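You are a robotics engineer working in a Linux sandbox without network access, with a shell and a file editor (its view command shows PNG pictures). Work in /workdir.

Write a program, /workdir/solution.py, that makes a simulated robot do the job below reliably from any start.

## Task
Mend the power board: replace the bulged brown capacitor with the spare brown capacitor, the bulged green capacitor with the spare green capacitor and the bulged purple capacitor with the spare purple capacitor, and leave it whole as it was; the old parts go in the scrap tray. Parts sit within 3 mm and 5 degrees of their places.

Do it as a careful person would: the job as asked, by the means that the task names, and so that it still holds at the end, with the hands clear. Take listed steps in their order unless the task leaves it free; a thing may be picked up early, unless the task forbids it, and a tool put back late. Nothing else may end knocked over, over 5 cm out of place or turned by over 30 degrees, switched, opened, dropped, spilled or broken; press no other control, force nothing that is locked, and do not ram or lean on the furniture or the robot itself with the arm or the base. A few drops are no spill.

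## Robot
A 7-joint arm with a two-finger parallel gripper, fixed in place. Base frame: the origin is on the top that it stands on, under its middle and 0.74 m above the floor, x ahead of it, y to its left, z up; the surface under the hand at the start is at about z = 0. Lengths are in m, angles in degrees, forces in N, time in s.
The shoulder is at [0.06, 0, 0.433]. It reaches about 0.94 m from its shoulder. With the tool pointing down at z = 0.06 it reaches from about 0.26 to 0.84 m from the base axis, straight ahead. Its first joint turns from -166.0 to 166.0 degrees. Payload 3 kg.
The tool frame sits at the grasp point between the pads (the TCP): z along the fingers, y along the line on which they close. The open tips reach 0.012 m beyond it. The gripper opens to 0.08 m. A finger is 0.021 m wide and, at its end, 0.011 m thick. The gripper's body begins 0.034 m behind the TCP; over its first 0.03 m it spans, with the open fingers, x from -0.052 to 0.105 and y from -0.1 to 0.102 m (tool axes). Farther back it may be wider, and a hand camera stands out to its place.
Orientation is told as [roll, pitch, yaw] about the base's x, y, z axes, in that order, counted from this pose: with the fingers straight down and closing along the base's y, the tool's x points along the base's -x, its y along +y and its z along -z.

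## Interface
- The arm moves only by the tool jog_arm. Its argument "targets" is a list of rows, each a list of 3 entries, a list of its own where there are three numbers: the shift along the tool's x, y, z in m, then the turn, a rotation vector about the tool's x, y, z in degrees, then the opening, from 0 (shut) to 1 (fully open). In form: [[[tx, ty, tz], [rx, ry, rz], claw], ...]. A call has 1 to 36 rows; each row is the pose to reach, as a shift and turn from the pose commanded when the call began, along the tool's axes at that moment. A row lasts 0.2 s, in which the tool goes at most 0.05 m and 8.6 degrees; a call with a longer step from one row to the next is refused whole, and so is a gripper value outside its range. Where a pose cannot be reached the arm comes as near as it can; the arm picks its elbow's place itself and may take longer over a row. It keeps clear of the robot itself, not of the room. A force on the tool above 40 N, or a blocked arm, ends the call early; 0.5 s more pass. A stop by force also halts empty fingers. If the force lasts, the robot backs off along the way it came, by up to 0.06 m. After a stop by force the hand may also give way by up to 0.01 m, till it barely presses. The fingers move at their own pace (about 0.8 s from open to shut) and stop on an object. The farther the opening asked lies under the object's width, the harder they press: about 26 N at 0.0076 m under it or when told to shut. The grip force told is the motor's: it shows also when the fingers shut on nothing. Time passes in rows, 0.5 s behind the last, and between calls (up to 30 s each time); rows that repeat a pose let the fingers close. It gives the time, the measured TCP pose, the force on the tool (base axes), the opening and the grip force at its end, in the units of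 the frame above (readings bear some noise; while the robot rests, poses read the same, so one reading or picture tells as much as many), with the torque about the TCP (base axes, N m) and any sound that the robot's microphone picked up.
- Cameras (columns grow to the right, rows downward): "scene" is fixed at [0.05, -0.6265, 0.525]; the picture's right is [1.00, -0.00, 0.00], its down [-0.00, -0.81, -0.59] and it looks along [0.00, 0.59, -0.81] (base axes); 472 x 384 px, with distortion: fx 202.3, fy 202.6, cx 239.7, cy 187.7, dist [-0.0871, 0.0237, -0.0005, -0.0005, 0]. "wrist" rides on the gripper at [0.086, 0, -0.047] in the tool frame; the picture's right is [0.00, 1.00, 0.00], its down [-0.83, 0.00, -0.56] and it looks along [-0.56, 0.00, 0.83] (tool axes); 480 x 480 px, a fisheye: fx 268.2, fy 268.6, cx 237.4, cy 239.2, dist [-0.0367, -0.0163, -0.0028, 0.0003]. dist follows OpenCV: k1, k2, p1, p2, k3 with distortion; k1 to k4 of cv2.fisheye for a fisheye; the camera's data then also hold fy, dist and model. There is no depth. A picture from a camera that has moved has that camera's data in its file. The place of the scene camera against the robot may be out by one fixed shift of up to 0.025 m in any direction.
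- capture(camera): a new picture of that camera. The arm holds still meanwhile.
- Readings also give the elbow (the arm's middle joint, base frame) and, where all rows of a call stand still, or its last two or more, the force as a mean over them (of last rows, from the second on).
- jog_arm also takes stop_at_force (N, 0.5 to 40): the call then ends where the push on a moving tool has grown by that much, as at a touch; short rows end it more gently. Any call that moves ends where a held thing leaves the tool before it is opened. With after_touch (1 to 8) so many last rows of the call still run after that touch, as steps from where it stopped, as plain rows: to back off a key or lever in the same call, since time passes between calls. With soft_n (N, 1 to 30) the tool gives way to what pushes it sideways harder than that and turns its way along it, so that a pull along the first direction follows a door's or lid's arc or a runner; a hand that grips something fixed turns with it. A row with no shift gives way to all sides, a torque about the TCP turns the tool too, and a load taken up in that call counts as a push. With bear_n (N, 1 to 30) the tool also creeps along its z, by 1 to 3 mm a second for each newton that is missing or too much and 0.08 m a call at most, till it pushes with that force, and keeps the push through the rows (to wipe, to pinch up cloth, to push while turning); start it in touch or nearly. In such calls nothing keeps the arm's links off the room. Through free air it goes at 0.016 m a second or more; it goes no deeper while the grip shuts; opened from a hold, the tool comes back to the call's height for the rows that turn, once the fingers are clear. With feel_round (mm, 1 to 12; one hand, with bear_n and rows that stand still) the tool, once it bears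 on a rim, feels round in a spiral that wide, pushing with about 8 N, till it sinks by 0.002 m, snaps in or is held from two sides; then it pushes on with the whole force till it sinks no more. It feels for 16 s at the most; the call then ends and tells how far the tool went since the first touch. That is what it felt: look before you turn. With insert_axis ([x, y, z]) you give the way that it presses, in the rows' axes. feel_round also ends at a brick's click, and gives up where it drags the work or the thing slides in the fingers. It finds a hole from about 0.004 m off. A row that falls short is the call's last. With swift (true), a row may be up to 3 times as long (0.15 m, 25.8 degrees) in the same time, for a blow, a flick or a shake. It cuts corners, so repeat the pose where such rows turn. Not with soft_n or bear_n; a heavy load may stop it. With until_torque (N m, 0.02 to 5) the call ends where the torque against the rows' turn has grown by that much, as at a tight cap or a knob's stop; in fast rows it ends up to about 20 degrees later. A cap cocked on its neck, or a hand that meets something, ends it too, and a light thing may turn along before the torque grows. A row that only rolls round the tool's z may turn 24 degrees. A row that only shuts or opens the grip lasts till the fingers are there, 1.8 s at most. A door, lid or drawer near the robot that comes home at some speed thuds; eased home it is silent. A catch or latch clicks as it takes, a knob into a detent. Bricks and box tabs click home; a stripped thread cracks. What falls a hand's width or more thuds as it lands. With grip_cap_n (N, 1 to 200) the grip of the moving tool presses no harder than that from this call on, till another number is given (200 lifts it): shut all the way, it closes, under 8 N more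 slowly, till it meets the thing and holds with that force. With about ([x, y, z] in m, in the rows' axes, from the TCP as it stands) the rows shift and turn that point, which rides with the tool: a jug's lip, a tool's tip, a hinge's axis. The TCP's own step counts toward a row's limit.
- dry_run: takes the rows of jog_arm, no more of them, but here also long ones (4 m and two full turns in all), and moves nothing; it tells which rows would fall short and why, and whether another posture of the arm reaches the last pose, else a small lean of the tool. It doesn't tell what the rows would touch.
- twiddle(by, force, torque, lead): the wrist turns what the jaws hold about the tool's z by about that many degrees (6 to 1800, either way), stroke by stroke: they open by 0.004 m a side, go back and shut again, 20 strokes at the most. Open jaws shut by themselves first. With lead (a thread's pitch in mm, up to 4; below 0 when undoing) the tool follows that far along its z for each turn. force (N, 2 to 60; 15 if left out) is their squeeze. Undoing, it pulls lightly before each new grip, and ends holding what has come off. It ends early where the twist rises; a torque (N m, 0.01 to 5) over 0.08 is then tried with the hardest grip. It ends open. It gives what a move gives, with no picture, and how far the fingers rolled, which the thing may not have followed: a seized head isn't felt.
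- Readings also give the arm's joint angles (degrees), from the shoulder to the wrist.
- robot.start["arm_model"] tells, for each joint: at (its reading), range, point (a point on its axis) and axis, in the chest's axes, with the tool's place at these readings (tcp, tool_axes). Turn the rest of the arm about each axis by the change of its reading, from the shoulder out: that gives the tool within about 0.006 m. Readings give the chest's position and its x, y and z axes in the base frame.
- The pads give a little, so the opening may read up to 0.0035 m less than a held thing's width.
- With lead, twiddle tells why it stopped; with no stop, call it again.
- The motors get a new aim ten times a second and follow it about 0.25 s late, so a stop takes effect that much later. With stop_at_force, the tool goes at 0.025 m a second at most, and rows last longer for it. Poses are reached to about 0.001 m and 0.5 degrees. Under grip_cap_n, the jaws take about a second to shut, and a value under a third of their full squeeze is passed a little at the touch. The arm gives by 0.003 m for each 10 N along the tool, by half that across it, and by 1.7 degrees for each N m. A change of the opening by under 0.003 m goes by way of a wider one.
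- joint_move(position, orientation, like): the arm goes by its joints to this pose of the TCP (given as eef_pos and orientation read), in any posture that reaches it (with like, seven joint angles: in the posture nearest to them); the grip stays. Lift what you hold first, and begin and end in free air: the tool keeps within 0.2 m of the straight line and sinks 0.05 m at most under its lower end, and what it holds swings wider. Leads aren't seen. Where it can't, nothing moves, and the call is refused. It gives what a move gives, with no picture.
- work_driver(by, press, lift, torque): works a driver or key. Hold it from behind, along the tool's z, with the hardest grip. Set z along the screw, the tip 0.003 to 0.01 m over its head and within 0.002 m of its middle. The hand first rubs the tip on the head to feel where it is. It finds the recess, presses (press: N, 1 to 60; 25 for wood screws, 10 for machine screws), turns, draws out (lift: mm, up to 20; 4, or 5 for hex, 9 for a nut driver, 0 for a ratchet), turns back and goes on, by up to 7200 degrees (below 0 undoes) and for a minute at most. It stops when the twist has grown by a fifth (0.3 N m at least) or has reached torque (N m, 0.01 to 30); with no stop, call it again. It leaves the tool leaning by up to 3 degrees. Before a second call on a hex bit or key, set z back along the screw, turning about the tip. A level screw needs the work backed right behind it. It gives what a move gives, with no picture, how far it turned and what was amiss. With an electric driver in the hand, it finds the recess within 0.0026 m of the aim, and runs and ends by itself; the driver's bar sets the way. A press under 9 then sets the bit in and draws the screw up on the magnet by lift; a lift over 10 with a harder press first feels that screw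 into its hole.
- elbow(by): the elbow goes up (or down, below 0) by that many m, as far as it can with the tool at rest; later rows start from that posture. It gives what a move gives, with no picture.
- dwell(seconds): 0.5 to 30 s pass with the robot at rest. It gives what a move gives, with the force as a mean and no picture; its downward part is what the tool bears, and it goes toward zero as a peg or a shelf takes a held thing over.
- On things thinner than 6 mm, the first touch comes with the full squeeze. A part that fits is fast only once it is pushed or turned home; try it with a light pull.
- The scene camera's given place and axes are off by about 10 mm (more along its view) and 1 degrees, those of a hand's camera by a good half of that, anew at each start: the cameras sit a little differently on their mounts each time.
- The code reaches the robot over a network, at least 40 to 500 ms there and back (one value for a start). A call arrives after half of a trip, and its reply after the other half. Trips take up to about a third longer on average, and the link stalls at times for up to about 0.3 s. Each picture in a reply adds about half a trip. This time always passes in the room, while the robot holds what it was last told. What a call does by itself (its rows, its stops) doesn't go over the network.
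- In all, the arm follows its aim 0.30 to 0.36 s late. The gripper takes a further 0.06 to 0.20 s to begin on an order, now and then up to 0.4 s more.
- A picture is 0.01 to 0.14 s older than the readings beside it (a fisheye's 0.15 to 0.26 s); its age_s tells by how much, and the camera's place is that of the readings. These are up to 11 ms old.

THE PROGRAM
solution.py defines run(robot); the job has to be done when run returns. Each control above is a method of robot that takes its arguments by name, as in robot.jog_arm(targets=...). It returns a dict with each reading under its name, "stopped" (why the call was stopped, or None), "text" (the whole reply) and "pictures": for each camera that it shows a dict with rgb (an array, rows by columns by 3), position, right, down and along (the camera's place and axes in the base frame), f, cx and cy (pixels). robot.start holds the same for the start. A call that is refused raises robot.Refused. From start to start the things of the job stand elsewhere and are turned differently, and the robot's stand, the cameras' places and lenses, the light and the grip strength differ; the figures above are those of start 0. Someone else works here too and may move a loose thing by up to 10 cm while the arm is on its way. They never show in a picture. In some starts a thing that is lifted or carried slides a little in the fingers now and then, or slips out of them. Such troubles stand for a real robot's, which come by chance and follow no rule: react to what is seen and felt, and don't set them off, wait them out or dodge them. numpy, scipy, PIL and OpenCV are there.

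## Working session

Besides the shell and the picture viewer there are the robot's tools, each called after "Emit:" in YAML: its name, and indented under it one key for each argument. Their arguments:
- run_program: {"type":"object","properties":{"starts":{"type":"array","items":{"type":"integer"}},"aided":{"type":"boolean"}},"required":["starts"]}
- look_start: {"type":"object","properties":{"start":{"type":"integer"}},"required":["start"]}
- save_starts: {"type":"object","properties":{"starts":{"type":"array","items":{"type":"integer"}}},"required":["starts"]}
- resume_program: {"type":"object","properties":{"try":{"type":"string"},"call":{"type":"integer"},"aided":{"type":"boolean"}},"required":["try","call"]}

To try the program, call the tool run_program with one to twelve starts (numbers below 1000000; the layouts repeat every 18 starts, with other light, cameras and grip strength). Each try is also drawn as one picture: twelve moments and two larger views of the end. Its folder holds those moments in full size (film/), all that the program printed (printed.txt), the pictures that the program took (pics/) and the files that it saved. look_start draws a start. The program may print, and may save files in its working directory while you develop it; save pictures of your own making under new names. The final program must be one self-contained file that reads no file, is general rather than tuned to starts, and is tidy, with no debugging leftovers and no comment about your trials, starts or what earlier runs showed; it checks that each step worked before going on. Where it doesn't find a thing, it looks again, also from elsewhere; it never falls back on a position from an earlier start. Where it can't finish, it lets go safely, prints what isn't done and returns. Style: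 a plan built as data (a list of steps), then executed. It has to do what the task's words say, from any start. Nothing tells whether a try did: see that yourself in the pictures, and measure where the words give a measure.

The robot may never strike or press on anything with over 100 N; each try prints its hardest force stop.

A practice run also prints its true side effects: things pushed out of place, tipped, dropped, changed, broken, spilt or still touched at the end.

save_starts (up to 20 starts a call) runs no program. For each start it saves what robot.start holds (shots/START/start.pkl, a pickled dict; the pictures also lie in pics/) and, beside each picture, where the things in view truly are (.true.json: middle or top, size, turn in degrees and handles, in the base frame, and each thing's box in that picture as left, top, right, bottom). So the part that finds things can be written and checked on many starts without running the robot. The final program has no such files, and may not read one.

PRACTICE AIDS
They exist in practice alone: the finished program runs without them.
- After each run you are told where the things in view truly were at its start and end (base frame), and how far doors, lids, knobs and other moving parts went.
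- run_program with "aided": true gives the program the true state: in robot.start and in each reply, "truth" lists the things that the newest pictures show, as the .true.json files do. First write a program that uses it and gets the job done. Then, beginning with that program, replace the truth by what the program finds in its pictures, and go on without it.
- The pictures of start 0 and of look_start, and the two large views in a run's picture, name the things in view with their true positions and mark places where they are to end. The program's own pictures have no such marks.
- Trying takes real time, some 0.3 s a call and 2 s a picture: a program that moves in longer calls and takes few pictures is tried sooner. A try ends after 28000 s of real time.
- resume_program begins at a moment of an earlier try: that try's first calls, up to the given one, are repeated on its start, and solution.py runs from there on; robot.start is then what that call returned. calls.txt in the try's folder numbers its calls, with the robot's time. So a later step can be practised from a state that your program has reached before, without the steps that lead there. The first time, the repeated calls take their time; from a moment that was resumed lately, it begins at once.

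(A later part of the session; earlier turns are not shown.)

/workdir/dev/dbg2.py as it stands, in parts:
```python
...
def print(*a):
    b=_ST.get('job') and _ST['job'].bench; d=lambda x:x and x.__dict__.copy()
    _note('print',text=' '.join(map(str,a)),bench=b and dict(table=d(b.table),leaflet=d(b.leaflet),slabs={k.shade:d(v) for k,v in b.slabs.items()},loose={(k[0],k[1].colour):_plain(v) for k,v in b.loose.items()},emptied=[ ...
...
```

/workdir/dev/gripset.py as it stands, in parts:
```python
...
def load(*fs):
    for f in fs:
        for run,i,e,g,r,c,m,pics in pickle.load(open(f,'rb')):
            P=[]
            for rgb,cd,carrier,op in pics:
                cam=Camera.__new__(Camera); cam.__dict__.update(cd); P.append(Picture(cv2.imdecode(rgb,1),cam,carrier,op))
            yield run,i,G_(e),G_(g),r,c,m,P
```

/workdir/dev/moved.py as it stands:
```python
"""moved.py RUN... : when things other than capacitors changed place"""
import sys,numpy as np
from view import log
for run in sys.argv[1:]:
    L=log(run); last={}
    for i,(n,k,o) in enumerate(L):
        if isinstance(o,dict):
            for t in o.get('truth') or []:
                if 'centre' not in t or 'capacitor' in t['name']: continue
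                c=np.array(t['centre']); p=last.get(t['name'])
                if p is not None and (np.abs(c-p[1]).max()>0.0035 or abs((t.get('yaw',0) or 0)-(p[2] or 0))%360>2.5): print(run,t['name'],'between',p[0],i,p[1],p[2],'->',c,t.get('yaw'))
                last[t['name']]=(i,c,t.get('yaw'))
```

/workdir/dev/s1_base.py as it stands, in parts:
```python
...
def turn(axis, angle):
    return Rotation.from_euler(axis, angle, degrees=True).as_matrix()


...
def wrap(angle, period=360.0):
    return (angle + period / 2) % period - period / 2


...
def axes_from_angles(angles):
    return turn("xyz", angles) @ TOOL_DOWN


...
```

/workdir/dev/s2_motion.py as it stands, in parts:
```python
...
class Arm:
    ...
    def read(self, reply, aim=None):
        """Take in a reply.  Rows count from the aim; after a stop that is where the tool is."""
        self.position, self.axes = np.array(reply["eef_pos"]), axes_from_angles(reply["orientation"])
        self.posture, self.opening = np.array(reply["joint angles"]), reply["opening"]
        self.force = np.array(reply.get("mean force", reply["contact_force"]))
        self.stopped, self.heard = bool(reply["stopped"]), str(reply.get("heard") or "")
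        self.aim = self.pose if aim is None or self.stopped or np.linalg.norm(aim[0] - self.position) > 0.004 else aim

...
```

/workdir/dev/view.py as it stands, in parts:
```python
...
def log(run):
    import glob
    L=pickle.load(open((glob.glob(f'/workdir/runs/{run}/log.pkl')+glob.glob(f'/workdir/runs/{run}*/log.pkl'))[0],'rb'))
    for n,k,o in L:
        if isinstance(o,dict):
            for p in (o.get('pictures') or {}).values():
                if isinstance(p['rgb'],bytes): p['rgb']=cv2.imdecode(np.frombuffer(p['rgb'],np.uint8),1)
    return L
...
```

Emit:
run_program:
  starts: [25,18,29,31,32,33,34,35,101,202,303,404]
  aided: true

```text
start 25: the program ran to its end; ended at 806 s after 533 calls; force stops 0; side effects: none; picture: runs/042_start25/film.png
truly, at the start (base frame, m): dead power board middle [0.298, 0.02, 0.031], turned -13.0 degrees; spare brown capacitor middle [0.697, -0.048, 0.009], turned -95.0 degrees; spare green capacitor middle [0.68, -0.182, 0.008], turned -118.0 degrees; spare purple capacitor middle [0.778, -0.008, 0.007], turned -16.0 degrees; bulged brown capacitor middle [0.26, -0.008, 0.045], turned -13.0 degrees; bulged green capacitor middle [0.343, 0.012, 0.041], turned -13.0 degrees; bulged purple capacitor middle [0.368, -0.033, 0.039], turned -13.0 degrees; scrap top [0.526, 0.048, 0.004], turned 13.0 degrees; spares tray middle [0.525, -0.096, 0.007], turned -2.0 degrees
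truly, at the end (base frame, m): dead power board middle [0.298, 0.02, 0.031], turned -13.0 degrees; spare brown capacitor middle [0.261, -0.008, 0.043], turned -13.0 degrees; spare green capacitor middle [0.343, 0.012, 0.04], turned -13.0 degrees; spare purple capacitor middle [0.368, -0.033, 0.038], turned -13.0 degrees; bulged brown capacitor middle [0.529, 0.042, 0.013], turned -106.0 degrees; bulged green capacitor middle [0.563, 0.059, 0.012], turned -150.0 degrees; bulged purple capacitor middle [0.48, 0.058, 0.01], turned -117.0 degrees; scrap top [0.527, 0.048, 0.004], turned 13.0 degrees; scrap tray middle [0.527, 0.048, 0.014], turned 13.0 degrees; spares tray middle [0.525, -0.096, 0.007], turned -2.0 degrees; orange plug middle [0.216, 0.228, 0.009], turned 0.0 degrees; repair leaflet middle [0.472, 0.282, 0.133], turned 6.0 degrees; red plug middle [0.181, 0.228, 0.009], turned 0.0 degrees; purple plug middle [0.146, 0.228, 0.009], turned 0.0 degrees; pink plug middle [0.111, 0.228, 0.009], turned 0.0 degrees; orange lead middle [0.216, 0.341, 0.006]
12 of 12 cpu 52 MB 278 []

start 18: the program ran to its end; ended at 685 s after 448 calls; force stops 0; side effects: none; picture: runs/042_start18/film.png
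truly, at the start (base frame, m): dead power board middle [0.132, -0.31, 0.031], turned -88.0 degrees; spare brown capacitor middle [-0.025, -0.457, 0.009], turned 95.0 degrees; spare green capacitor middle [0.081, -0.522, 0.008], turned -114.0 degrees; spare purple capacitor middle [0.057, -0.653, 0.006], turned 5.0 degrees; bulged brown capacitor middle [0.095, -0.282, 0.045], turned -88.0 degrees; bulged green capacitor middle [0.136, -0.356, 0.041], turned -88.0 degrees; bulged purple capacitor middle [0.099, -0.392, 0.039], turned -88.0 degrees; scrap top [0.168, -0.542, 0.004], turned -92.0 degrees; repair leaflet middle [0.417, -0.479, 0.133], turned -80.0 degrees; scrap tray middle [0.168, -0.542, 0.014], turned -92.0 degrees; dust blower middle [0.313, -0.735, 0.059], turned 90.0 degrees; dusting brush middle [0.383, -0.73, 0.065], turned 90.0 degrees; orange plug middle [0.328, -0.216, 0.009], turned -90.0 degrees; spares tray middle [-0.028, -0.593, 0.007], turned -105.0 degrees; swab tube middle [0.313, -0.805, 0.047], turned -90.0 degrees; red plug middle [0.328, -0.181, 0.009], turned -90.0 degrees
truly, at the end (base frame, m): dead power board middle [0.132, -0.31, 0.031], turned -88.0 degrees; spare brown capacitor middle [0.095, -0.281, 0.043], turned -88.0 degrees; spare green capacitor middle [0.136, -0.357, 0.04], turned -88.0 degrees; spare purple capacitor middle [0.099, -0.392, 0.038], turned -88.0 degrees; bulged brown capacitor middle [0.157, -0.543, 0.013], turned -149.0 degrees; bulged green capacitor middle [0.198, -0.517, 0.012], turned -105.0 degrees; bulged purple capacitor middle [0.188, -0.581, 0.01], turned -112.0 degrees; scrap top [0.168, -0.542, 0.004], turned -92.0 degrees; scrap tray middle [0.168, -0.542, 0.014], turned -92.0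 degrees; orange plug middle [0.328, -0.216, 0.009], turned -90.0 degrees; red plug middle [0.328, -0.181, 0.009], turned -90.0 degrees; repair leaflet middle [0.417, -0.479, 0.133], turned -80.0 degrees; spares tray middle [-0.027, -0.593, 0.007], turned -105.0 degrees; purple plug middle [0.328, -0.146, 0.009], turned -90.0 degrees; pink plug middle [0.328, -0.111, 0.009], turned -90.0 degrees; white plug middle [0.328, -0.076, 0.009], turned -90.0 degrees
12 of 12 cpu 41 MB 275 ['the spare green capacitor is no longer where it was']

start 29: the program ran to its end; ended at 608 s after 493 calls; force stops 0; side effects: none; picture: runs/042_start29/film.png
truly, at the start (base frame, m): dead power board middle [0.319, 0.103, 0.031], turned -24.0 degrees; spare brown capacitor middle [0.697, 0.046, 0.009], turned 122.0 degrees; spare green capacitor middle [0.669, -0.078, 0.008], turned 161.0 degrees; spare purple capacitor middle [0.348, -0.066, 0.006], turned 156.0 degrees; bulged brown capacitor middle [0.277, 0.082, 0.045], turned -24.0 degrees; bulged green capacitor middle [0.361, 0.087, 0.041], turned -24.0 degrees; bulged purple capacitor middle [0.378, 0.038, 0.039], turned -24.0 degrees; scrap top [0.591, 0.143, 0.004], turned -19.0 degrees; scrap tray middle [0.591, 0.143, 0.014], turned -19.0 degrees; spares tray middle [0.552, -0.025, 0.007], turned -1.0 degrees; repair leaflet middle [0.471, 0.385, 0.133], turned 1.0 degrees; dust blower middle [0.735, 0.313, 0.059], turned -180.0 degrees; dusting brush middle [0.73, 0.383, 0.065], turned 180.0 degrees; swab tube middle [0.805, 0.313, 0.047], turned 0.0 degrees
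truly, at the end (base frame, m): dead power board middle [0.319, 0.103, 0.031], turned -23.0 degrees; spare brown capacitor middle [0.277, 0.082, 0.043], turned -23.0 degrees; spare green capacitor middle [0.362, 0.087, 0.04], turned -23.0 degrees; spare purple capacitor middle [0.377, 0.039, 0.038], turned -24.0 degrees; bulged brown capacitor middle [0.611, 0.153, 0.013], turned 165.0 degrees; bulged green capacitor middle [0.551, 0.171, 0.012], turned 32.0 degrees; bulged purple capacitor middle [0.569, 0.13, 0.01], turned 157.0 degrees; scrap top [0.591, 0.143, 0.004], turned -19.0 degrees; spares tray middle [0.55, -0.025, 0.007], turned -1.0 degrees; scrap tray middle [0.591, 0.143, 0.014], turned -19.0 degrees; repair leaflet middle [0.471, 0.385, 0.133], turned 1.0 degrees; orange plug middle [0.216, 0.328, 0.009], turned 0.0 degrees; red plug middle [0.181, 0.328, 0.009], turned 0.0 degrees; purple plug middle [0.146, 0.328, 0.009], turned 0.0 degrees; pink plug middle [0.111, 0.328, 0.009], turned 0.0 degrees; white plug middle [0.076, 0.328, 0.009], turned 0.0 degrees
12 of 12 cpu 44 MB 277 []

start 31: the program ran to its end; ended at 703 s after 477 calls; force stops 0; side effects: none; picture: runs/042_start31/film.png
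truly, at the start (base frame, m): dead power board middle [0.279, 0.171, 0.031], turned 20.0 degrees; spare brown capacitor middle [0.568, 0.404, 0.009], turned -145.0 degrees; spare green capacitor middle [0.568, 0.312, 0.008], turned -129.0 degrees; spare purple capacitor middle [0.618, 0.352, 0.007], turned -176.0 degrees; bulged brown capacitor middle [0.263, 0.127, 0.045], turned 20.0 degrees; bulged green capacitor middle [0.321, 0.189, 0.041], turned 20.0 degrees; bulged purple capacitor middle [0.366, 0.165, 0.039], turned 20.0 degrees; scrap top [0.42, 0.42, 0.004], turned 46.0 degrees; spares tray middle [0.484, 0.293, 0.007], turned 55.0 degrees
truly, at the end (base frame, m): dead power board middle [0.279, 0.171, 0.031], turned 20.0 degrees; spare brown capacitor middle [0.263, 0.127, 0.043], turned 20.0 degrees; spare green capacitor middle [0.321, 0.189, 0.04], turned 20.0 degrees; spare purple capacitor middle [0.366, 0.165, 0.038], turned 20.0 degrees; bulged brown capacitor middle [0.425, 0.435, 0.013], turned -15.0 degrees; bulged green capacitor middle [0.423, 0.382, 0.012], turned -105.0 degrees; bulged purple capacitor middle [0.391, 0.394, 0.01], turned -167.0 degrees; scrap top [0.42, 0.42, 0.004], turned 46.0 degrees; spares tray middle [0.484, 0.293, 0.007], turned 55.0 degrees; scrap tray middle [0.42, 0.42, 0.014], turned 46.0 degrees; repair leaflet middle [0.172, 0.492, 0.133], turned 44.0 degrees; orange plug middle [0.027, 0.279, 0.009], turned 45.0 degrees; red plug middle [0.002, 0.254, 0.009], turned 45.0 degrees; purple plug middle [-0.023, 0.229, 0.009], turned 45.0 degrees; white plug middle [-0.072, 0.18, 0.009], turned 45.0 degrees; orange lead middle [-0.053, 0.359, 0.006]
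12 of 12 cpu 42 MB 274 []

start 32: the program ran to its end; ended at 616 s after 454 calls; force stops 0; side effects: none; picture: runs/042_start32/film.png
truly, at the start (base frame, m): dead power board middle [0.3, -0.01, 0.031], turned -3.0 degrees; spare brown capacitor middle [0.462, -0.148, 0.009], turned -51.0 degrees; spare green capacitor middle [0.474, -0.013, 0.008], turned 94.0 degrees; spare purple capacitor middle [0.538, -0.186, 0.006], turned 48.0 degrees; bulged brown capacitor middle [0.268, -0.044, 0.045], turned -3.0 degrees; bulged green capacitor middle [0.346, -0.011, 0.041], turned -3.0 degrees; bulged purple capacitor middle [0.378, -0.05, 0.039], turned -3.0 degrees; scrap top [0.598, 0.04, 0.004], turned -4.0 degrees; spares tray middle [0.555, -0.097, 0.007], turned 0.0 degrees
truly, at the end (base frame, m): dead power board middle [0.3, -0.01, 0.031], turned -3.0 degrees; spare brown capacitor middle [0.268, -0.044, 0.043], turned -3.0 degrees; spare green capacitor middle [0.346, -0.011, 0.04], turned -3.0 degrees; spare purple capacitor middle [0.378, -0.05, 0.038], turned -3.0 degrees; bulged brown capacitor middle [0.608, 0.053, 0.013], turned -149.0 degrees; bulged green capacitor middle [0.566, 0.059, 0.012], turned -11.0 degrees; bulged purple capacitor middle [0.628, 0.019, 0.01], turned 150.0 degrees; scrap top [0.598, 0.04, 0.004], turned -4.0 degrees; spares tray middle [0.555, -0.097, 0.007], turned 0.0 degrees; scrap tray middle [0.598, 0.04, 0.014], turned -4.0 degrees; orange plug middle [0.216, 0.228, 0.009], turned 0.0 degrees; red plug middle [0.181, 0.228, 0.009], turned 0.0 degrees; repair leaflet middle [0.483, 0.317, 0.133], turned 0.0 degrees; purple plug middle [0.146, 0.228, 0.009], turned 0.0 degrees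; pink plug middle [0.111, 0.228, 0.009], turned 0.0 degrees; orange lead middle [0.216, 0.341, 0.006]
12 of 12 cpu 41 MB 272 []

start 33: the program ran to its end; ended at 504 s after 433 calls; force stops 0; side effects: none; picture: runs/042_start33/film.png
truly, at the start (base frame, m): dead power board middle [0.314, -0.056, 0.031], turned -25.0 degrees; spare brown capacitor middle [0.734, -0.166, 0.009], turned -108.0 degrees; spare green capacitor middle [0.709, -0.091, 0.008], turned 107.0 degrees; spare purple capacitor middle [0.692, -0.048, 0.006], turned 95.0 degrees; bulged brown capacitor middle [0.271, -0.076, 0.045], turned -25.0 degrees; bulged green capacitor middle [0.356, -0.074, 0.041], turned -25.0 degrees; bulged purple capacitor middle [0.371, -0.123, 0.039], turned -25.0 degrees; scrap top [0.604, 0.064, 0.004], turned 21.0 degrees
truly, at the end (base frame, m): dead power board middle [0.314, -0.056, 0.031], turned -25.0 degrees; spare brown capacitor middle [0.271, -0.076, 0.043], turned -25.0 degrees; spare green capacitor middle [0.356, -0.074, 0.04], turned -25.0 degrees; spare purple capacitor middle [0.371, -0.123, 0.038], turned -25.0 degrees; bulged brown capacitor middle [0.601, 0.039, 0.013], turned -149.0 degrees; scrap top [0.604, 0.064, 0.004], turned 21.0 degrees; spares tray middle [0.611, -0.094, 0.007], turned 14.0 degrees; scrap tray middle [0.604, 0.064, 0.014], turned 21.0 degrees; orange plug middle [0.216, 0.228, 0.009], turned 0.0 degrees; repair leaflet middle [0.483, 0.292, 0.133], turned -5.0 degrees; red plug middle [0.181, 0.228, 0.009], turned 0.0 degrees; purple plug middle [0.146, 0.228, 0.009], turned 0.0 degrees; pink plug middle [0.111, 0.228, 0.009], turned 0.0 degrees
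12 of 12 cpu 38 MB 274 []

start 34: the program ran to its end; ended at 592 s after 487 calls; force stops 0; side effects: none; picture: runs/042_start34/film.png
truly, at the start (base frame, m): dead power board middle [0.32, 0.073, 0.031], turned 26.0 degrees; spare brown capacitor middle [0.586, -0.065, 0.009], turned 69.0 degrees; spare green capacitor middle [0.644, -0.08, 0.008], turned 179.0 degrees; spare purple capacitor middle [0.665, 0.044, 0.006], turned 85.0 degrees; bulged brown capacitor middle [0.309, 0.027, 0.045], turned 26.0 degrees; bulged green capacitor middle [0.36, 0.095, 0.041], turned 26.0 degrees; bulged purple capacitor middle [0.407, 0.076, 0.039], turned 26.0 degrees; scrap top [0.583, 0.174, 0.004], turned 13.0 degrees; spares tray middle [0.558, 0.023, 0.007], turned -1.0 degrees; scrap tray middle [0.583, 0.174, 0.014], turned 13.0 degrees; repair leaflet middle [0.475, 0.384, 0.133], turned 6.0 degrees
truly, at the end (base frame, m): dead power board middle [0.32, 0.073, 0.031], turned 26.0 degrees; spare brown capacitor middle [0.308, 0.027, 0.043], turned 26.0 degrees; spare green capacitor middle [0.36, 0.095, 0.04], turned 26.0 degrees; spare purple capacitor middle [0.408, 0.076, 0.038], turned 26.0 degrees; bulged brown capacitor middle [0.532, 0.177, 0.013], turned -152.0 degrees; bulged green capacitor middle [0.588, 0.149, 0.012], turned -101.0 degrees; bulged purple capacitor middle [0.592, 0.192, 0.01], turned 25.0 degrees; scrap top [0.583, 0.174, 0.004], turned 13.0 degrees; spares tray middle [0.558, 0.023, 0.007], turned -1.0 degrees; scrap tray middle [0.583, 0.174, 0.014], turned 13.0 degrees; repair leaflet middle [0.475, 0.384, 0.133], turned 6.0 degrees; orange plug middle [0.216, 0.328, 0.009], turned 0.0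 degrees; red plug middle [0.181, 0.328, 0.009], turned 0.0 degrees; purple plug middle [0.146, 0.328, 0.009], turned 0.0 degrees; pink plug middle [0.111, 0.328, 0.009], turned 0.0 degrees; white plug middle [0.076, 0.328, 0.009], turned 0.0 degrees
12 of 12 cpu 46 MB 279 []

start 35: the program ran to its end; ended at 706 s after 541 calls; force stops 0; side effects: none; picture: runs/042_start35/film.png
truly, at the start (base frame, m): dead power board middle [0.212, -0.204, 0.031], turned -79.0 degrees; spare brown capacitor middle [0.391, -0.57, 0.009], turned -104.0 degrees; spare green capacitor middle [0.253, -0.388, 0.008], turned 74.0 degrees; spare purple capacitor middle [0.284, -0.499, 0.006], turned 77.0 degrees; bulged brown capacitor middle [0.171, -0.181, 0.045], turned -79.0 degrees; bulged green capacitor middle [0.223, -0.248, 0.041], turned -79.0 degrees; bulged purple capacitor middle [0.192, -0.289, 0.039], turned -79.0 degrees; scrap top [0.464, -0.371, 0.004], turned -41.0 degrees; spares tray middle [0.35, -0.45, 0.007], turned -46.0 degrees; scrap tray middle [0.464, -0.371, 0.014], turned -41.0 degrees
truly, at the end (base frame, m): dead power board middle [0.212, -0.204, 0.031], turned -79.0 degrees; spare brown capacitor middle [0.171, -0.181, 0.043], turned -79.0 degrees; spare green capacitor middle [0.223, -0.249, 0.04], turned -79.0 degrees; spare purple capacitor middle [0.192, -0.289, 0.038], turned -79.0 degrees; bulged brown capacitor middle [0.461, -0.391, 0.013], turned -179.0 degrees; bulged green capacitor middle [0.431, -0.365, 0.012], turned 167.0 degrees; bulged purple capacitor middle [0.5, -0.395, 0.01], turned -161.0 degrees; scrap top [0.464, -0.371, 0.004], turned -41.0 degrees; spares tray middle [0.35, -0.45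, 0.007], turned -46.0 degrees; scrap tray middle [0.464, -0.371, 0.014], turned -41.0 degrees; orange plug middle [0.314, 0.008, 0.009], turned -45.0 degrees; red plug middle [0.289, 0.033, 0.009], turned -45.0 degrees; purple plug middle [0.264, 0.058, 0.009], turned -45.0 degrees; repair leaflet middle [0.557, -0.123, 0.133], turned -40.0 degrees; pink plug middle [0.24, 0.083, 0.009], turned -45.0 degrees; white plug middle [0.215, 0.107, 0.009], turned -45.0 degrees
12 of 12 cpu 52 MB 280 []

start 101: the program ran to its end; ended at 711 s after 571 calls; force stops 0; side effects: none; picture: runs/042_start101/film.png
truly, at the start (base frame, m): dead power board middle [0.319, 0.103, 0.031], turned -24.0 degrees; spare brown capacitor middle [0.697, 0.046, 0.009], turned 122.0 degrees; spare green capacitor middle [0.669, -0.079, 0.008], turned 161.0 degrees; spare purple capacitor middle [0.348, -0.067, 0.006], turned 156.0 degrees; bulged brown capacitor middle [0.277, 0.082, 0.045], turned -24.0 degrees; bulged green capacitor middle [0.362, 0.087, 0.041], turned -24.0 degrees; bulged purple capacitor middle [0.378, 0.038, 0.039], turned -24.0 degrees; scrap top [0.591, 0.143, 0.004], turned -19.0 degrees; spares tray middle [0.552, -0.025, 0.007], turned -2.0 degrees
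truly, at the end (base frame, m): dead power board middle [0.319, 0.103, 0.031], turned -24.0 degrees; spare brown capacitor middle [0.277, 0.082, 0.043], turned -24.0 degrees; spare green capacitor middle [0.362, 0.086, 0.04], turned -24.0 degrees; spare purple capacitor middle [0.378, 0.038, 0.038], turned -24.0 degrees; bulged brown capacitor middle [0.584, 0.128, 0.013], turned 165.0 degrees; bulged green capacitor middle [0.634, 0.129, 0.012], turned 31.0 degrees; scrap top [0.591, 0.143, 0.004], turned -19.0 degrees; spares tray middle [0.551, -0.024, 0.007], turned -1.0 degrees; scrap tray middle [0.591, 0.143, 0.014], turned -19.0 degrees; repair leaflet middle [0.471, 0.385, 0.133], turned 1.0 degrees; orange plug middle [0.216, 0.328, 0.009], turned 0.0 degrees; red plug middle [0.181, 0.328, 0.009], turned 0.0 degrees; purple plug middle [0.146, 0.328, 0.009], turned 0.0 degrees; pink plug middle [0.111, 0.328, 0.009], turned 0.0 degrees; white plug middle [0.076, 0.328, 0.009], turned 0.0 degrees; orange lead middle [0.216, 0.441, 0.006]
12 of 12 cpu 52 MB 277 []

start 202: the program ran to its end; ended at 564 s after 485 calls; force stops 0; side effects: none; picture: runs/042_start202/film.png
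truly, at the start (base frame, m): dead power board middle [0.304, -0.046, 0.031], turned 8.0 degrees; spare brown capacitor middle [0.464, 0.087, 0.009], turned -92.0 degrees; spare green capacitor middle [0.538, -0.181, 0.008], turned -151.0 degrees; spare purple capacitor middle [0.458, -0.186, 0.006], turned 157.0 degrees; bulged brown capacitor middle [0.279, -0.085, 0.045], turned 8.0 degrees; bulged green capacitor middle [0.349, -0.038, 0.041], turned 8.0 degrees; bulged purple capacitor middle [0.388, -0.071, 0.039], turned 8.0 degrees; scrap top [0.569, 0.054, 0.004], turned -1.0 degrees; spares tray middle [0.603, -0.078, 0.007], turned 4.0 degrees; scrap tray middle [0.569, 0.054, 0.014], turned -1.0 degrees
truly, at the end (base frame, m): dead power board middle [0.304, -0.046, 0.031], turned 8.0 degrees; spare brown capacitor middle [0.279, -0.085, 0.043], turned 8.0 degrees; spare green capacitor middle [0.349, -0.038, 0.04], turned 8.0 degrees; spare purple capacitor middle [0.388, -0.071, 0.038], turned 8.0 degrees; bulged brown capacitor middle [0.566, 0.042, 0.013], turned 119.0 degrees; bulged green capacitor middle [0.523, 0.084, 0.012], turned 32.0 degrees; bulged purple capacitor middle [0.599, 0.074, 0.01], turned 17.0 degrees; scrap top [0.569, 0.054, 0.004], turned -1.0 degrees; scrap tray middle [0.569, 0.054, 0.014], turned -1.0 degrees; spares tray middle [0.604, -0.078, 0.007], turned 4.0 degrees; repair leaflet middle [0.478, 0.262, 0.133], turned 8.0 degrees; orange plug middle [0.216, 0.228, 0.009], turned 0.0 degrees; red plug middle [0.181, 0.228, 0.009], turned 0.0 degrees; purple plug middle [0.146, 0.228, 0.009], turned 0.0 degrees; pink plug middle [0.111, 0.228, 0.009], turned 0.0 degrees
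12 of 12 cpu 45 MB 277 []

start 303: the program ran to its end; ended at 743 s after 452 calls; force stops 0; side effects: none; picture: runs/042_start303/film.png
truly, at the start (base frame, m): dead power board middle [0.314, -0.056, 0.031], turned -25.0 degrees; spare brown capacitor middle [0.734, -0.166, 0.009], turned -108.0 degrees; spare green capacitor middle [0.709, -0.091, 0.008], turned 107.0 degrees; spare purple capacitor middle [0.691, -0.048, 0.006], turned 95.0 degrees; bulged brown capacitor middle [0.271, -0.076, 0.045], turned -25.0 degrees; bulged green capacitor middle [0.356, -0.074, 0.041], turned -25.0 degrees; bulged purple capacitor middle [0.371, -0.123, 0.039], turned -25.0 degrees; scrap top [0.604, 0.064, 0.004], turned 21.0 degrees; repair leaflet middle [0.483, 0.292, 0.133], turned -5.0 degrees; scrap tray middle [0.604, 0.064, 0.014], turned 21.0 degrees; spares tray middle [0.611, -0.095, 0.007], turned 14.0 degrees; dust blower middle [0.735, 0.213, 0.059], turned 180.0 degrees; dusting brush middle [0.73, 0.283, 0.065], turned 180.0 degrees; orange plug middle [0.216, 0.228, 0.009], turned 0.0 degrees; swab tube middle [0.805, 0.213, 0.047], turned 0.0 degrees
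truly, at the end (base frame, m): dead power board middle [0.314, -0.056, 0.031], turned -25.0 degrees; spare brown capacitor middle [0.272, -0.076, 0.043], turned -25.0 degrees; spare green capacitor middle [0.356, -0.074, 0.04], turned -25.0 degrees; spare purple capacitor middle [0.371, -0.123, 0.038], turned -25.0 degrees; bulged brown capacitor middle [0.58, 0.071, 0.013], turned -149.0 degrees; bulged green capacitor middle [0.629, 0.056, 0.012], turned 121.0 degrees; scrap top [0.604, 0.064, 0.004], turned 21.0 degrees; spares tray middle [0.611, -0.095, 0.007], turned 14.0 degrees; scrap tray middle [0.604, 0.064, 0.014], turned 21.0 degrees; orange plug middle [0.216, 0.228, 0.009], turned 0.0 degrees; repair leaflet middle [0.483, 0.292, 0.133], turned -5.0 degrees; red plug middle [0.181, 0.228, 0.009], turned 0.0 degrees; purple plug middle [0.146, 0.228, 0.009], turned 0.0 degrees; pink plug middle [0.111, 0.228, 0.009], turned 0.0 degrees
12 of 12 cpu 39 MB 275 ['the spare brown capacitor is no longer where it was']

start 404: the program ran to its end; ended at 757 s after 477 calls; force stops 0; side effects: none; picture: runs/042_start404/film.png
truly, at the start (base frame, m): dead power board middle [0.31, 0.024, 0.031], turned 34.0 degrees; spare brown capacitor middle [0.586, -0.118, 0.009], turned -59.0 degrees; spare green capacitor middle [0.531, -0.126, 0.008], turned -117.0 degrees; bulged brown capacitor middle [0.305, -0.022, 0.045], turned 34.0 degrees; bulged green capacitor middle [0.348, 0.051, 0.041], turned 34.0 degrees; bulged purple capacitor middle [0.397, 0.039, 0.039], turned 34.0 degrees; scrap top [0.569, 0.096, 0.004], turned 7.0 degrees
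truly, at the end (base frame, m): dead power board middle [0.31, 0.024, 0.031], turned 34.0 degrees; spare brown capacitor middle [0.305, -0.022, 0.043], turned 34.0 degrees; spare green capacitor middle [0.348, 0.052, 0.04], turned 34.0 degrees; spare purple capacitor middle [0.397, 0.039, 0.038], turned 33.0 degrees; bulged brown capacitor middle [0.567, 0.104, 0.013], turned -60.0 degrees; bulged green capacitor middle [0.61, 0.105, 0.012], turned -16.0 degrees; bulged purple capacitor middle [0.533, 0.071, 0.01], turned 154.0 degrees; scrap top [0.569, 0.096, 0.004], turned 7.0 degrees; scrap tray middle [0.569, 0.096, 0.014], turned 7.0 degrees; spares tray middle [0.574, -0.041, 0.007], turned 4.0 degrees; repair leaflet middle [0.472, 0.328, 0.133], turned -4.0 degrees; orange plug middle [0.216, 0.278, 0.009], turned 0.0 degrees; red plug middle [0.181, 0.278, 0.009], turned 0.0 degrees; purple plug middle [0.146, 0.278, 0.009], turned 0.0 degrees; pink plug middle [0.111, 0.278, 0.009], turned 0.0 degrees; orange lead middle [0.216, 0.391, 0.006]
12 of 12 cpu 44 MB 276 []
```

```bash
cd /workdir/dev; cat > chk.py <<'E'
"""chk.py RUNPREFIX... : verdict and disturbances from aided logs"""
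import sys,glob,pickle,numpy as np
exec(open('s1_base.py').read())
np.set_printoptions(precision=0,suppress=True)
for f in sorted((f for a in sys.argv[1:] for f in glob.glob(f'../runs/{a}*/log.pkl')),key=lambda f:(f.split('/')[2][:3],int(f.split('/')[2].split('start')[1].split('_')[0]))):
    L=pickle.load(open(f,'rb')); first={}; last={}; ev=[]; prev=None; far={}
    for i,(n,k,o) in enumerate(L):
        if not isinstance(o,dict) or not o.get('truth'): continue
        T={t['name']:t for t in o['truth'] if 'centre' in t}
        for nm,t in T.items():
            c=np.array(t['centre'])
            if 'capacitor' not in nm and nm in first: far[nm]=max(far.get(nm,0),np.linalg.norm(c-first[nm]['centre']))
            if 'capacitor' in nm and nm in last and 'eef_pos' in o and np.linalg.norm(c-last[nm]['centre'])>0.012 and np.linalg.norm(c-o['eef_pos'])>0.06 and np.linalg.norm(np.array(last[nm]['centre'])-last[nm]['eef'])>0.06: ev.append(f"{i}:{nm[:9]} moved {np.linalg.norm(c-last[nm]['centre'])*1000:.0f}")
            first.setdefault(nm,t)
            if 'eef_pos' in o: last[nm]=dict(t,eef=np.array(o['eef_pos']))
        if 'eef_pos' in o:
            R=axes_from_angles(o['orientation']); h=[(nm,(np.array(t['centre'])-o['eef_pos'])@R) for nm,t in T.items() if 'capacitor' in nm and np.linalg.norm(np.array(t['centre'])-o['eef_pos'])<0.035]
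            h=min(h,key=lambda x:np.linalg.norm(x[1])) if h and 0.009<o['opening']<0.0185 and o['grip_force']>10 else None
            if h and prev and prev[0]==h[0] and np.linalg.norm(h[1]-prev[1])>0.0022: ev.append(f"{i}:{h[0][:9]} slid {(h[1]-prev[1])*1000}")
            if prev and not h and o['opening']<0.005: ev.append(f'{i}:LOST')
            prev=h
    bad=[]; tray=last.get('scrap tray')
    for c,z in (('brown',.043),('green',.040),('purple',.038)):
        s,o0,o1=last[f'spare {c} capacitor'],first[f'bulged {c} capacitor'],last[f'bulged {c} capacitor']; b0,b1=first['dead power board'],last['dead power board']
        loc=lambda t,b:(np.array(t['centre'])-b['centre'])@turn('z',b['yaw'])
        if np.linalg.norm((loc(s,b1)-loc(o0,b0))[:2])>0.003 or abs(s['centre'][2]-z)>0.0015 or abs(wrap(s['yaw']-b1['yaw']))>3: bad.append('spare '+c)
        if (np.abs(loc(o1,tray))>[0.075,0.055,0.01]).any(): bad.append('old '+c)
    print(f.split('/')[2],'OK' if not bad else bad,{k:round(v*1000) for k,v in far.items() if v>0.004} or '',*ev)
E
python chk.py 035 041 042
```

```text
035_start2 OK {'spares tray': 11}
035_start8 OK 
035_start10 OK  135:spare bro moved 55
035_start11 OK 
035_start12 ['spare purple'] {'spares tray': 4}
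035_start13 OK {'repair leaflet': 14}
035_start14 OK 
035_start15 OK  148:spare bro slid [-1. -0.  3.] 152:spare bro slid [ 0. -0.  2.]
035_start16 OK 
035_start17 OK {'repair leaflet': 18, 'orange plug': 226}
041_start18 OK 
041_start19 OK  117:bulged br slid [ 0. -0.  4.]
041_start20 OK {'spares tray': 11} 236:spare bro slid [0. 1. 3.]
041_start21 OK  146:spare bro slid [ 0. -0.  4.] 254:spare bro slid [-0.  0.  2.]
041_start22 OK 
041_start23 OK 
041_start24 OK 
041_start25 ['spare brown', 'spare green', 'old green', 'spare purple', 'old purple'] 
041_start26 OK  202:spare bro slid [-1. -1.  2.]
041_start27 OK {'spares tray': 15}
041_start28 OK  289:spare gre slid [ 1. -1.  3.]
041_start30 OK 
042_start18 OK  138:spare gre moved 69
042_start25 OK 
042_start29 OK 
042_start31 OK 
042_start32 OK  146:spare bro slid [-1.  0.  3.] 201:spare bro slid [ 1. -0.  3.]
042_start33 OK  146:spare bro slid [-0.  0.  3.]
042_start34 OK 
042_start35 OK 
042_start101 OK 
042_start202 OK  539:spare pur slid [-2. -1. -0.]
042_start303 OK  66:spare bro moved 93
042_start404 OK 
```

```bash
cd /workdir/dev; python moved.py 035_start17 | head; python - <<'E'
import pickle
L=pickle.load(open('../runs/035_start17/log.pkl','rb'))
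print({tuple(t['centre']) for n,k,o in L if isinstance(o,dict) for t in o.get('truth') or [] if t['name']=='orange plug'})
E
```

```text
035_start17 orange plug between 0 0 [0.314 0.008 0.009] -45.0 -> [0.474 0.168 0.009] -45.0
035_start17 orange plug between 0 2 [0.474 0.168 0.009] -45.0 -> [0.314 0.008 0.009] -45.0
035_start17 orange plug between 2 2 [0.314 0.008 0.009] -45.0 -> [0.474 0.168 0.009] -45.0
035_start17 orange plug between 2 3 [0.474 0.168 0.009] -45.0 -> [0.314 0.008 0.009] -45.0
035_start17 orange plug between 3 3 [0.314 0.008 0.009] -45.0 -> [0.474 0.168 0.009] -45.0
035_start17 orange plug between 3 11 [0.474 0.168 0.009] -45.0 -> [0.314 0.008 0.009] -45.0
035_start17 repair leaflet between 316 317 [ 0.557 -0.123  0.133] -40.0 -> [ 0.564 -0.106  0.133] -43.0
{(0.474, 0.168, 0.009), (0.314, 0.008, 0.009)}
```

```bash
cd /workdir/dev; mkdir -p ../v/bak042; cp s?_*.py ../v/bak042/; grep -n "require_held\|\.load\b\|fingers_full\|forget_load" s?_*.py
```

```text
s2_motion.py:116:        self.load = np.zeros((0, 4))  # spheres (tool frame) that cover what is held
s2_motion.py:137:        carried = np.vstack([fingers(self.opening if opening is None else opening), self.load])
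s2_motion.py:185:        if len(self.load):
s9_job.py:106:    def fingers_full(self, kind):
s9_job.py:111:        if not self.fingers_full(name[1]):
s9_job.py:113:        if not self.fingers_full(name[1]):
s9_job.py:118:        self.arm.load = spheres([0.0], [0.0], [0.006], name[1].radius)
s9_job.py:129:        self.arm.load = np.column_stack([grip.points(-depths * UP), np.full(3, kind.radius)])
s9_job.py:131:    def forget_load(self):
s9_job.py:133:        self.arm.load = np.zeros((0, 4))
s9_job.py:137:        self.forget_load()
s9_job.py:139:    def require_held(self):
s9_job.py:140:        if self.held and not self.fingers_full(self.held[1]):
s9_job.py:142:            self.forget_load()
s9_job.py:151:        self.require_held()
s9_job.py:157:            self.require_held()
s9_job.py:305:        self.require_held()
s9_job.py:331:        self.require_held()
s9_job.py:356:        self.require_held()
s9_job.py:360:        self.require_held()
s9_job.py:403:        self.require_held()
s9_job.py:406:        self.require_held()
s9_job.py:450:        self.require_held()
s9_job.py:501:        self.require_held()
s9_job.py:572:        self.require_held()
```

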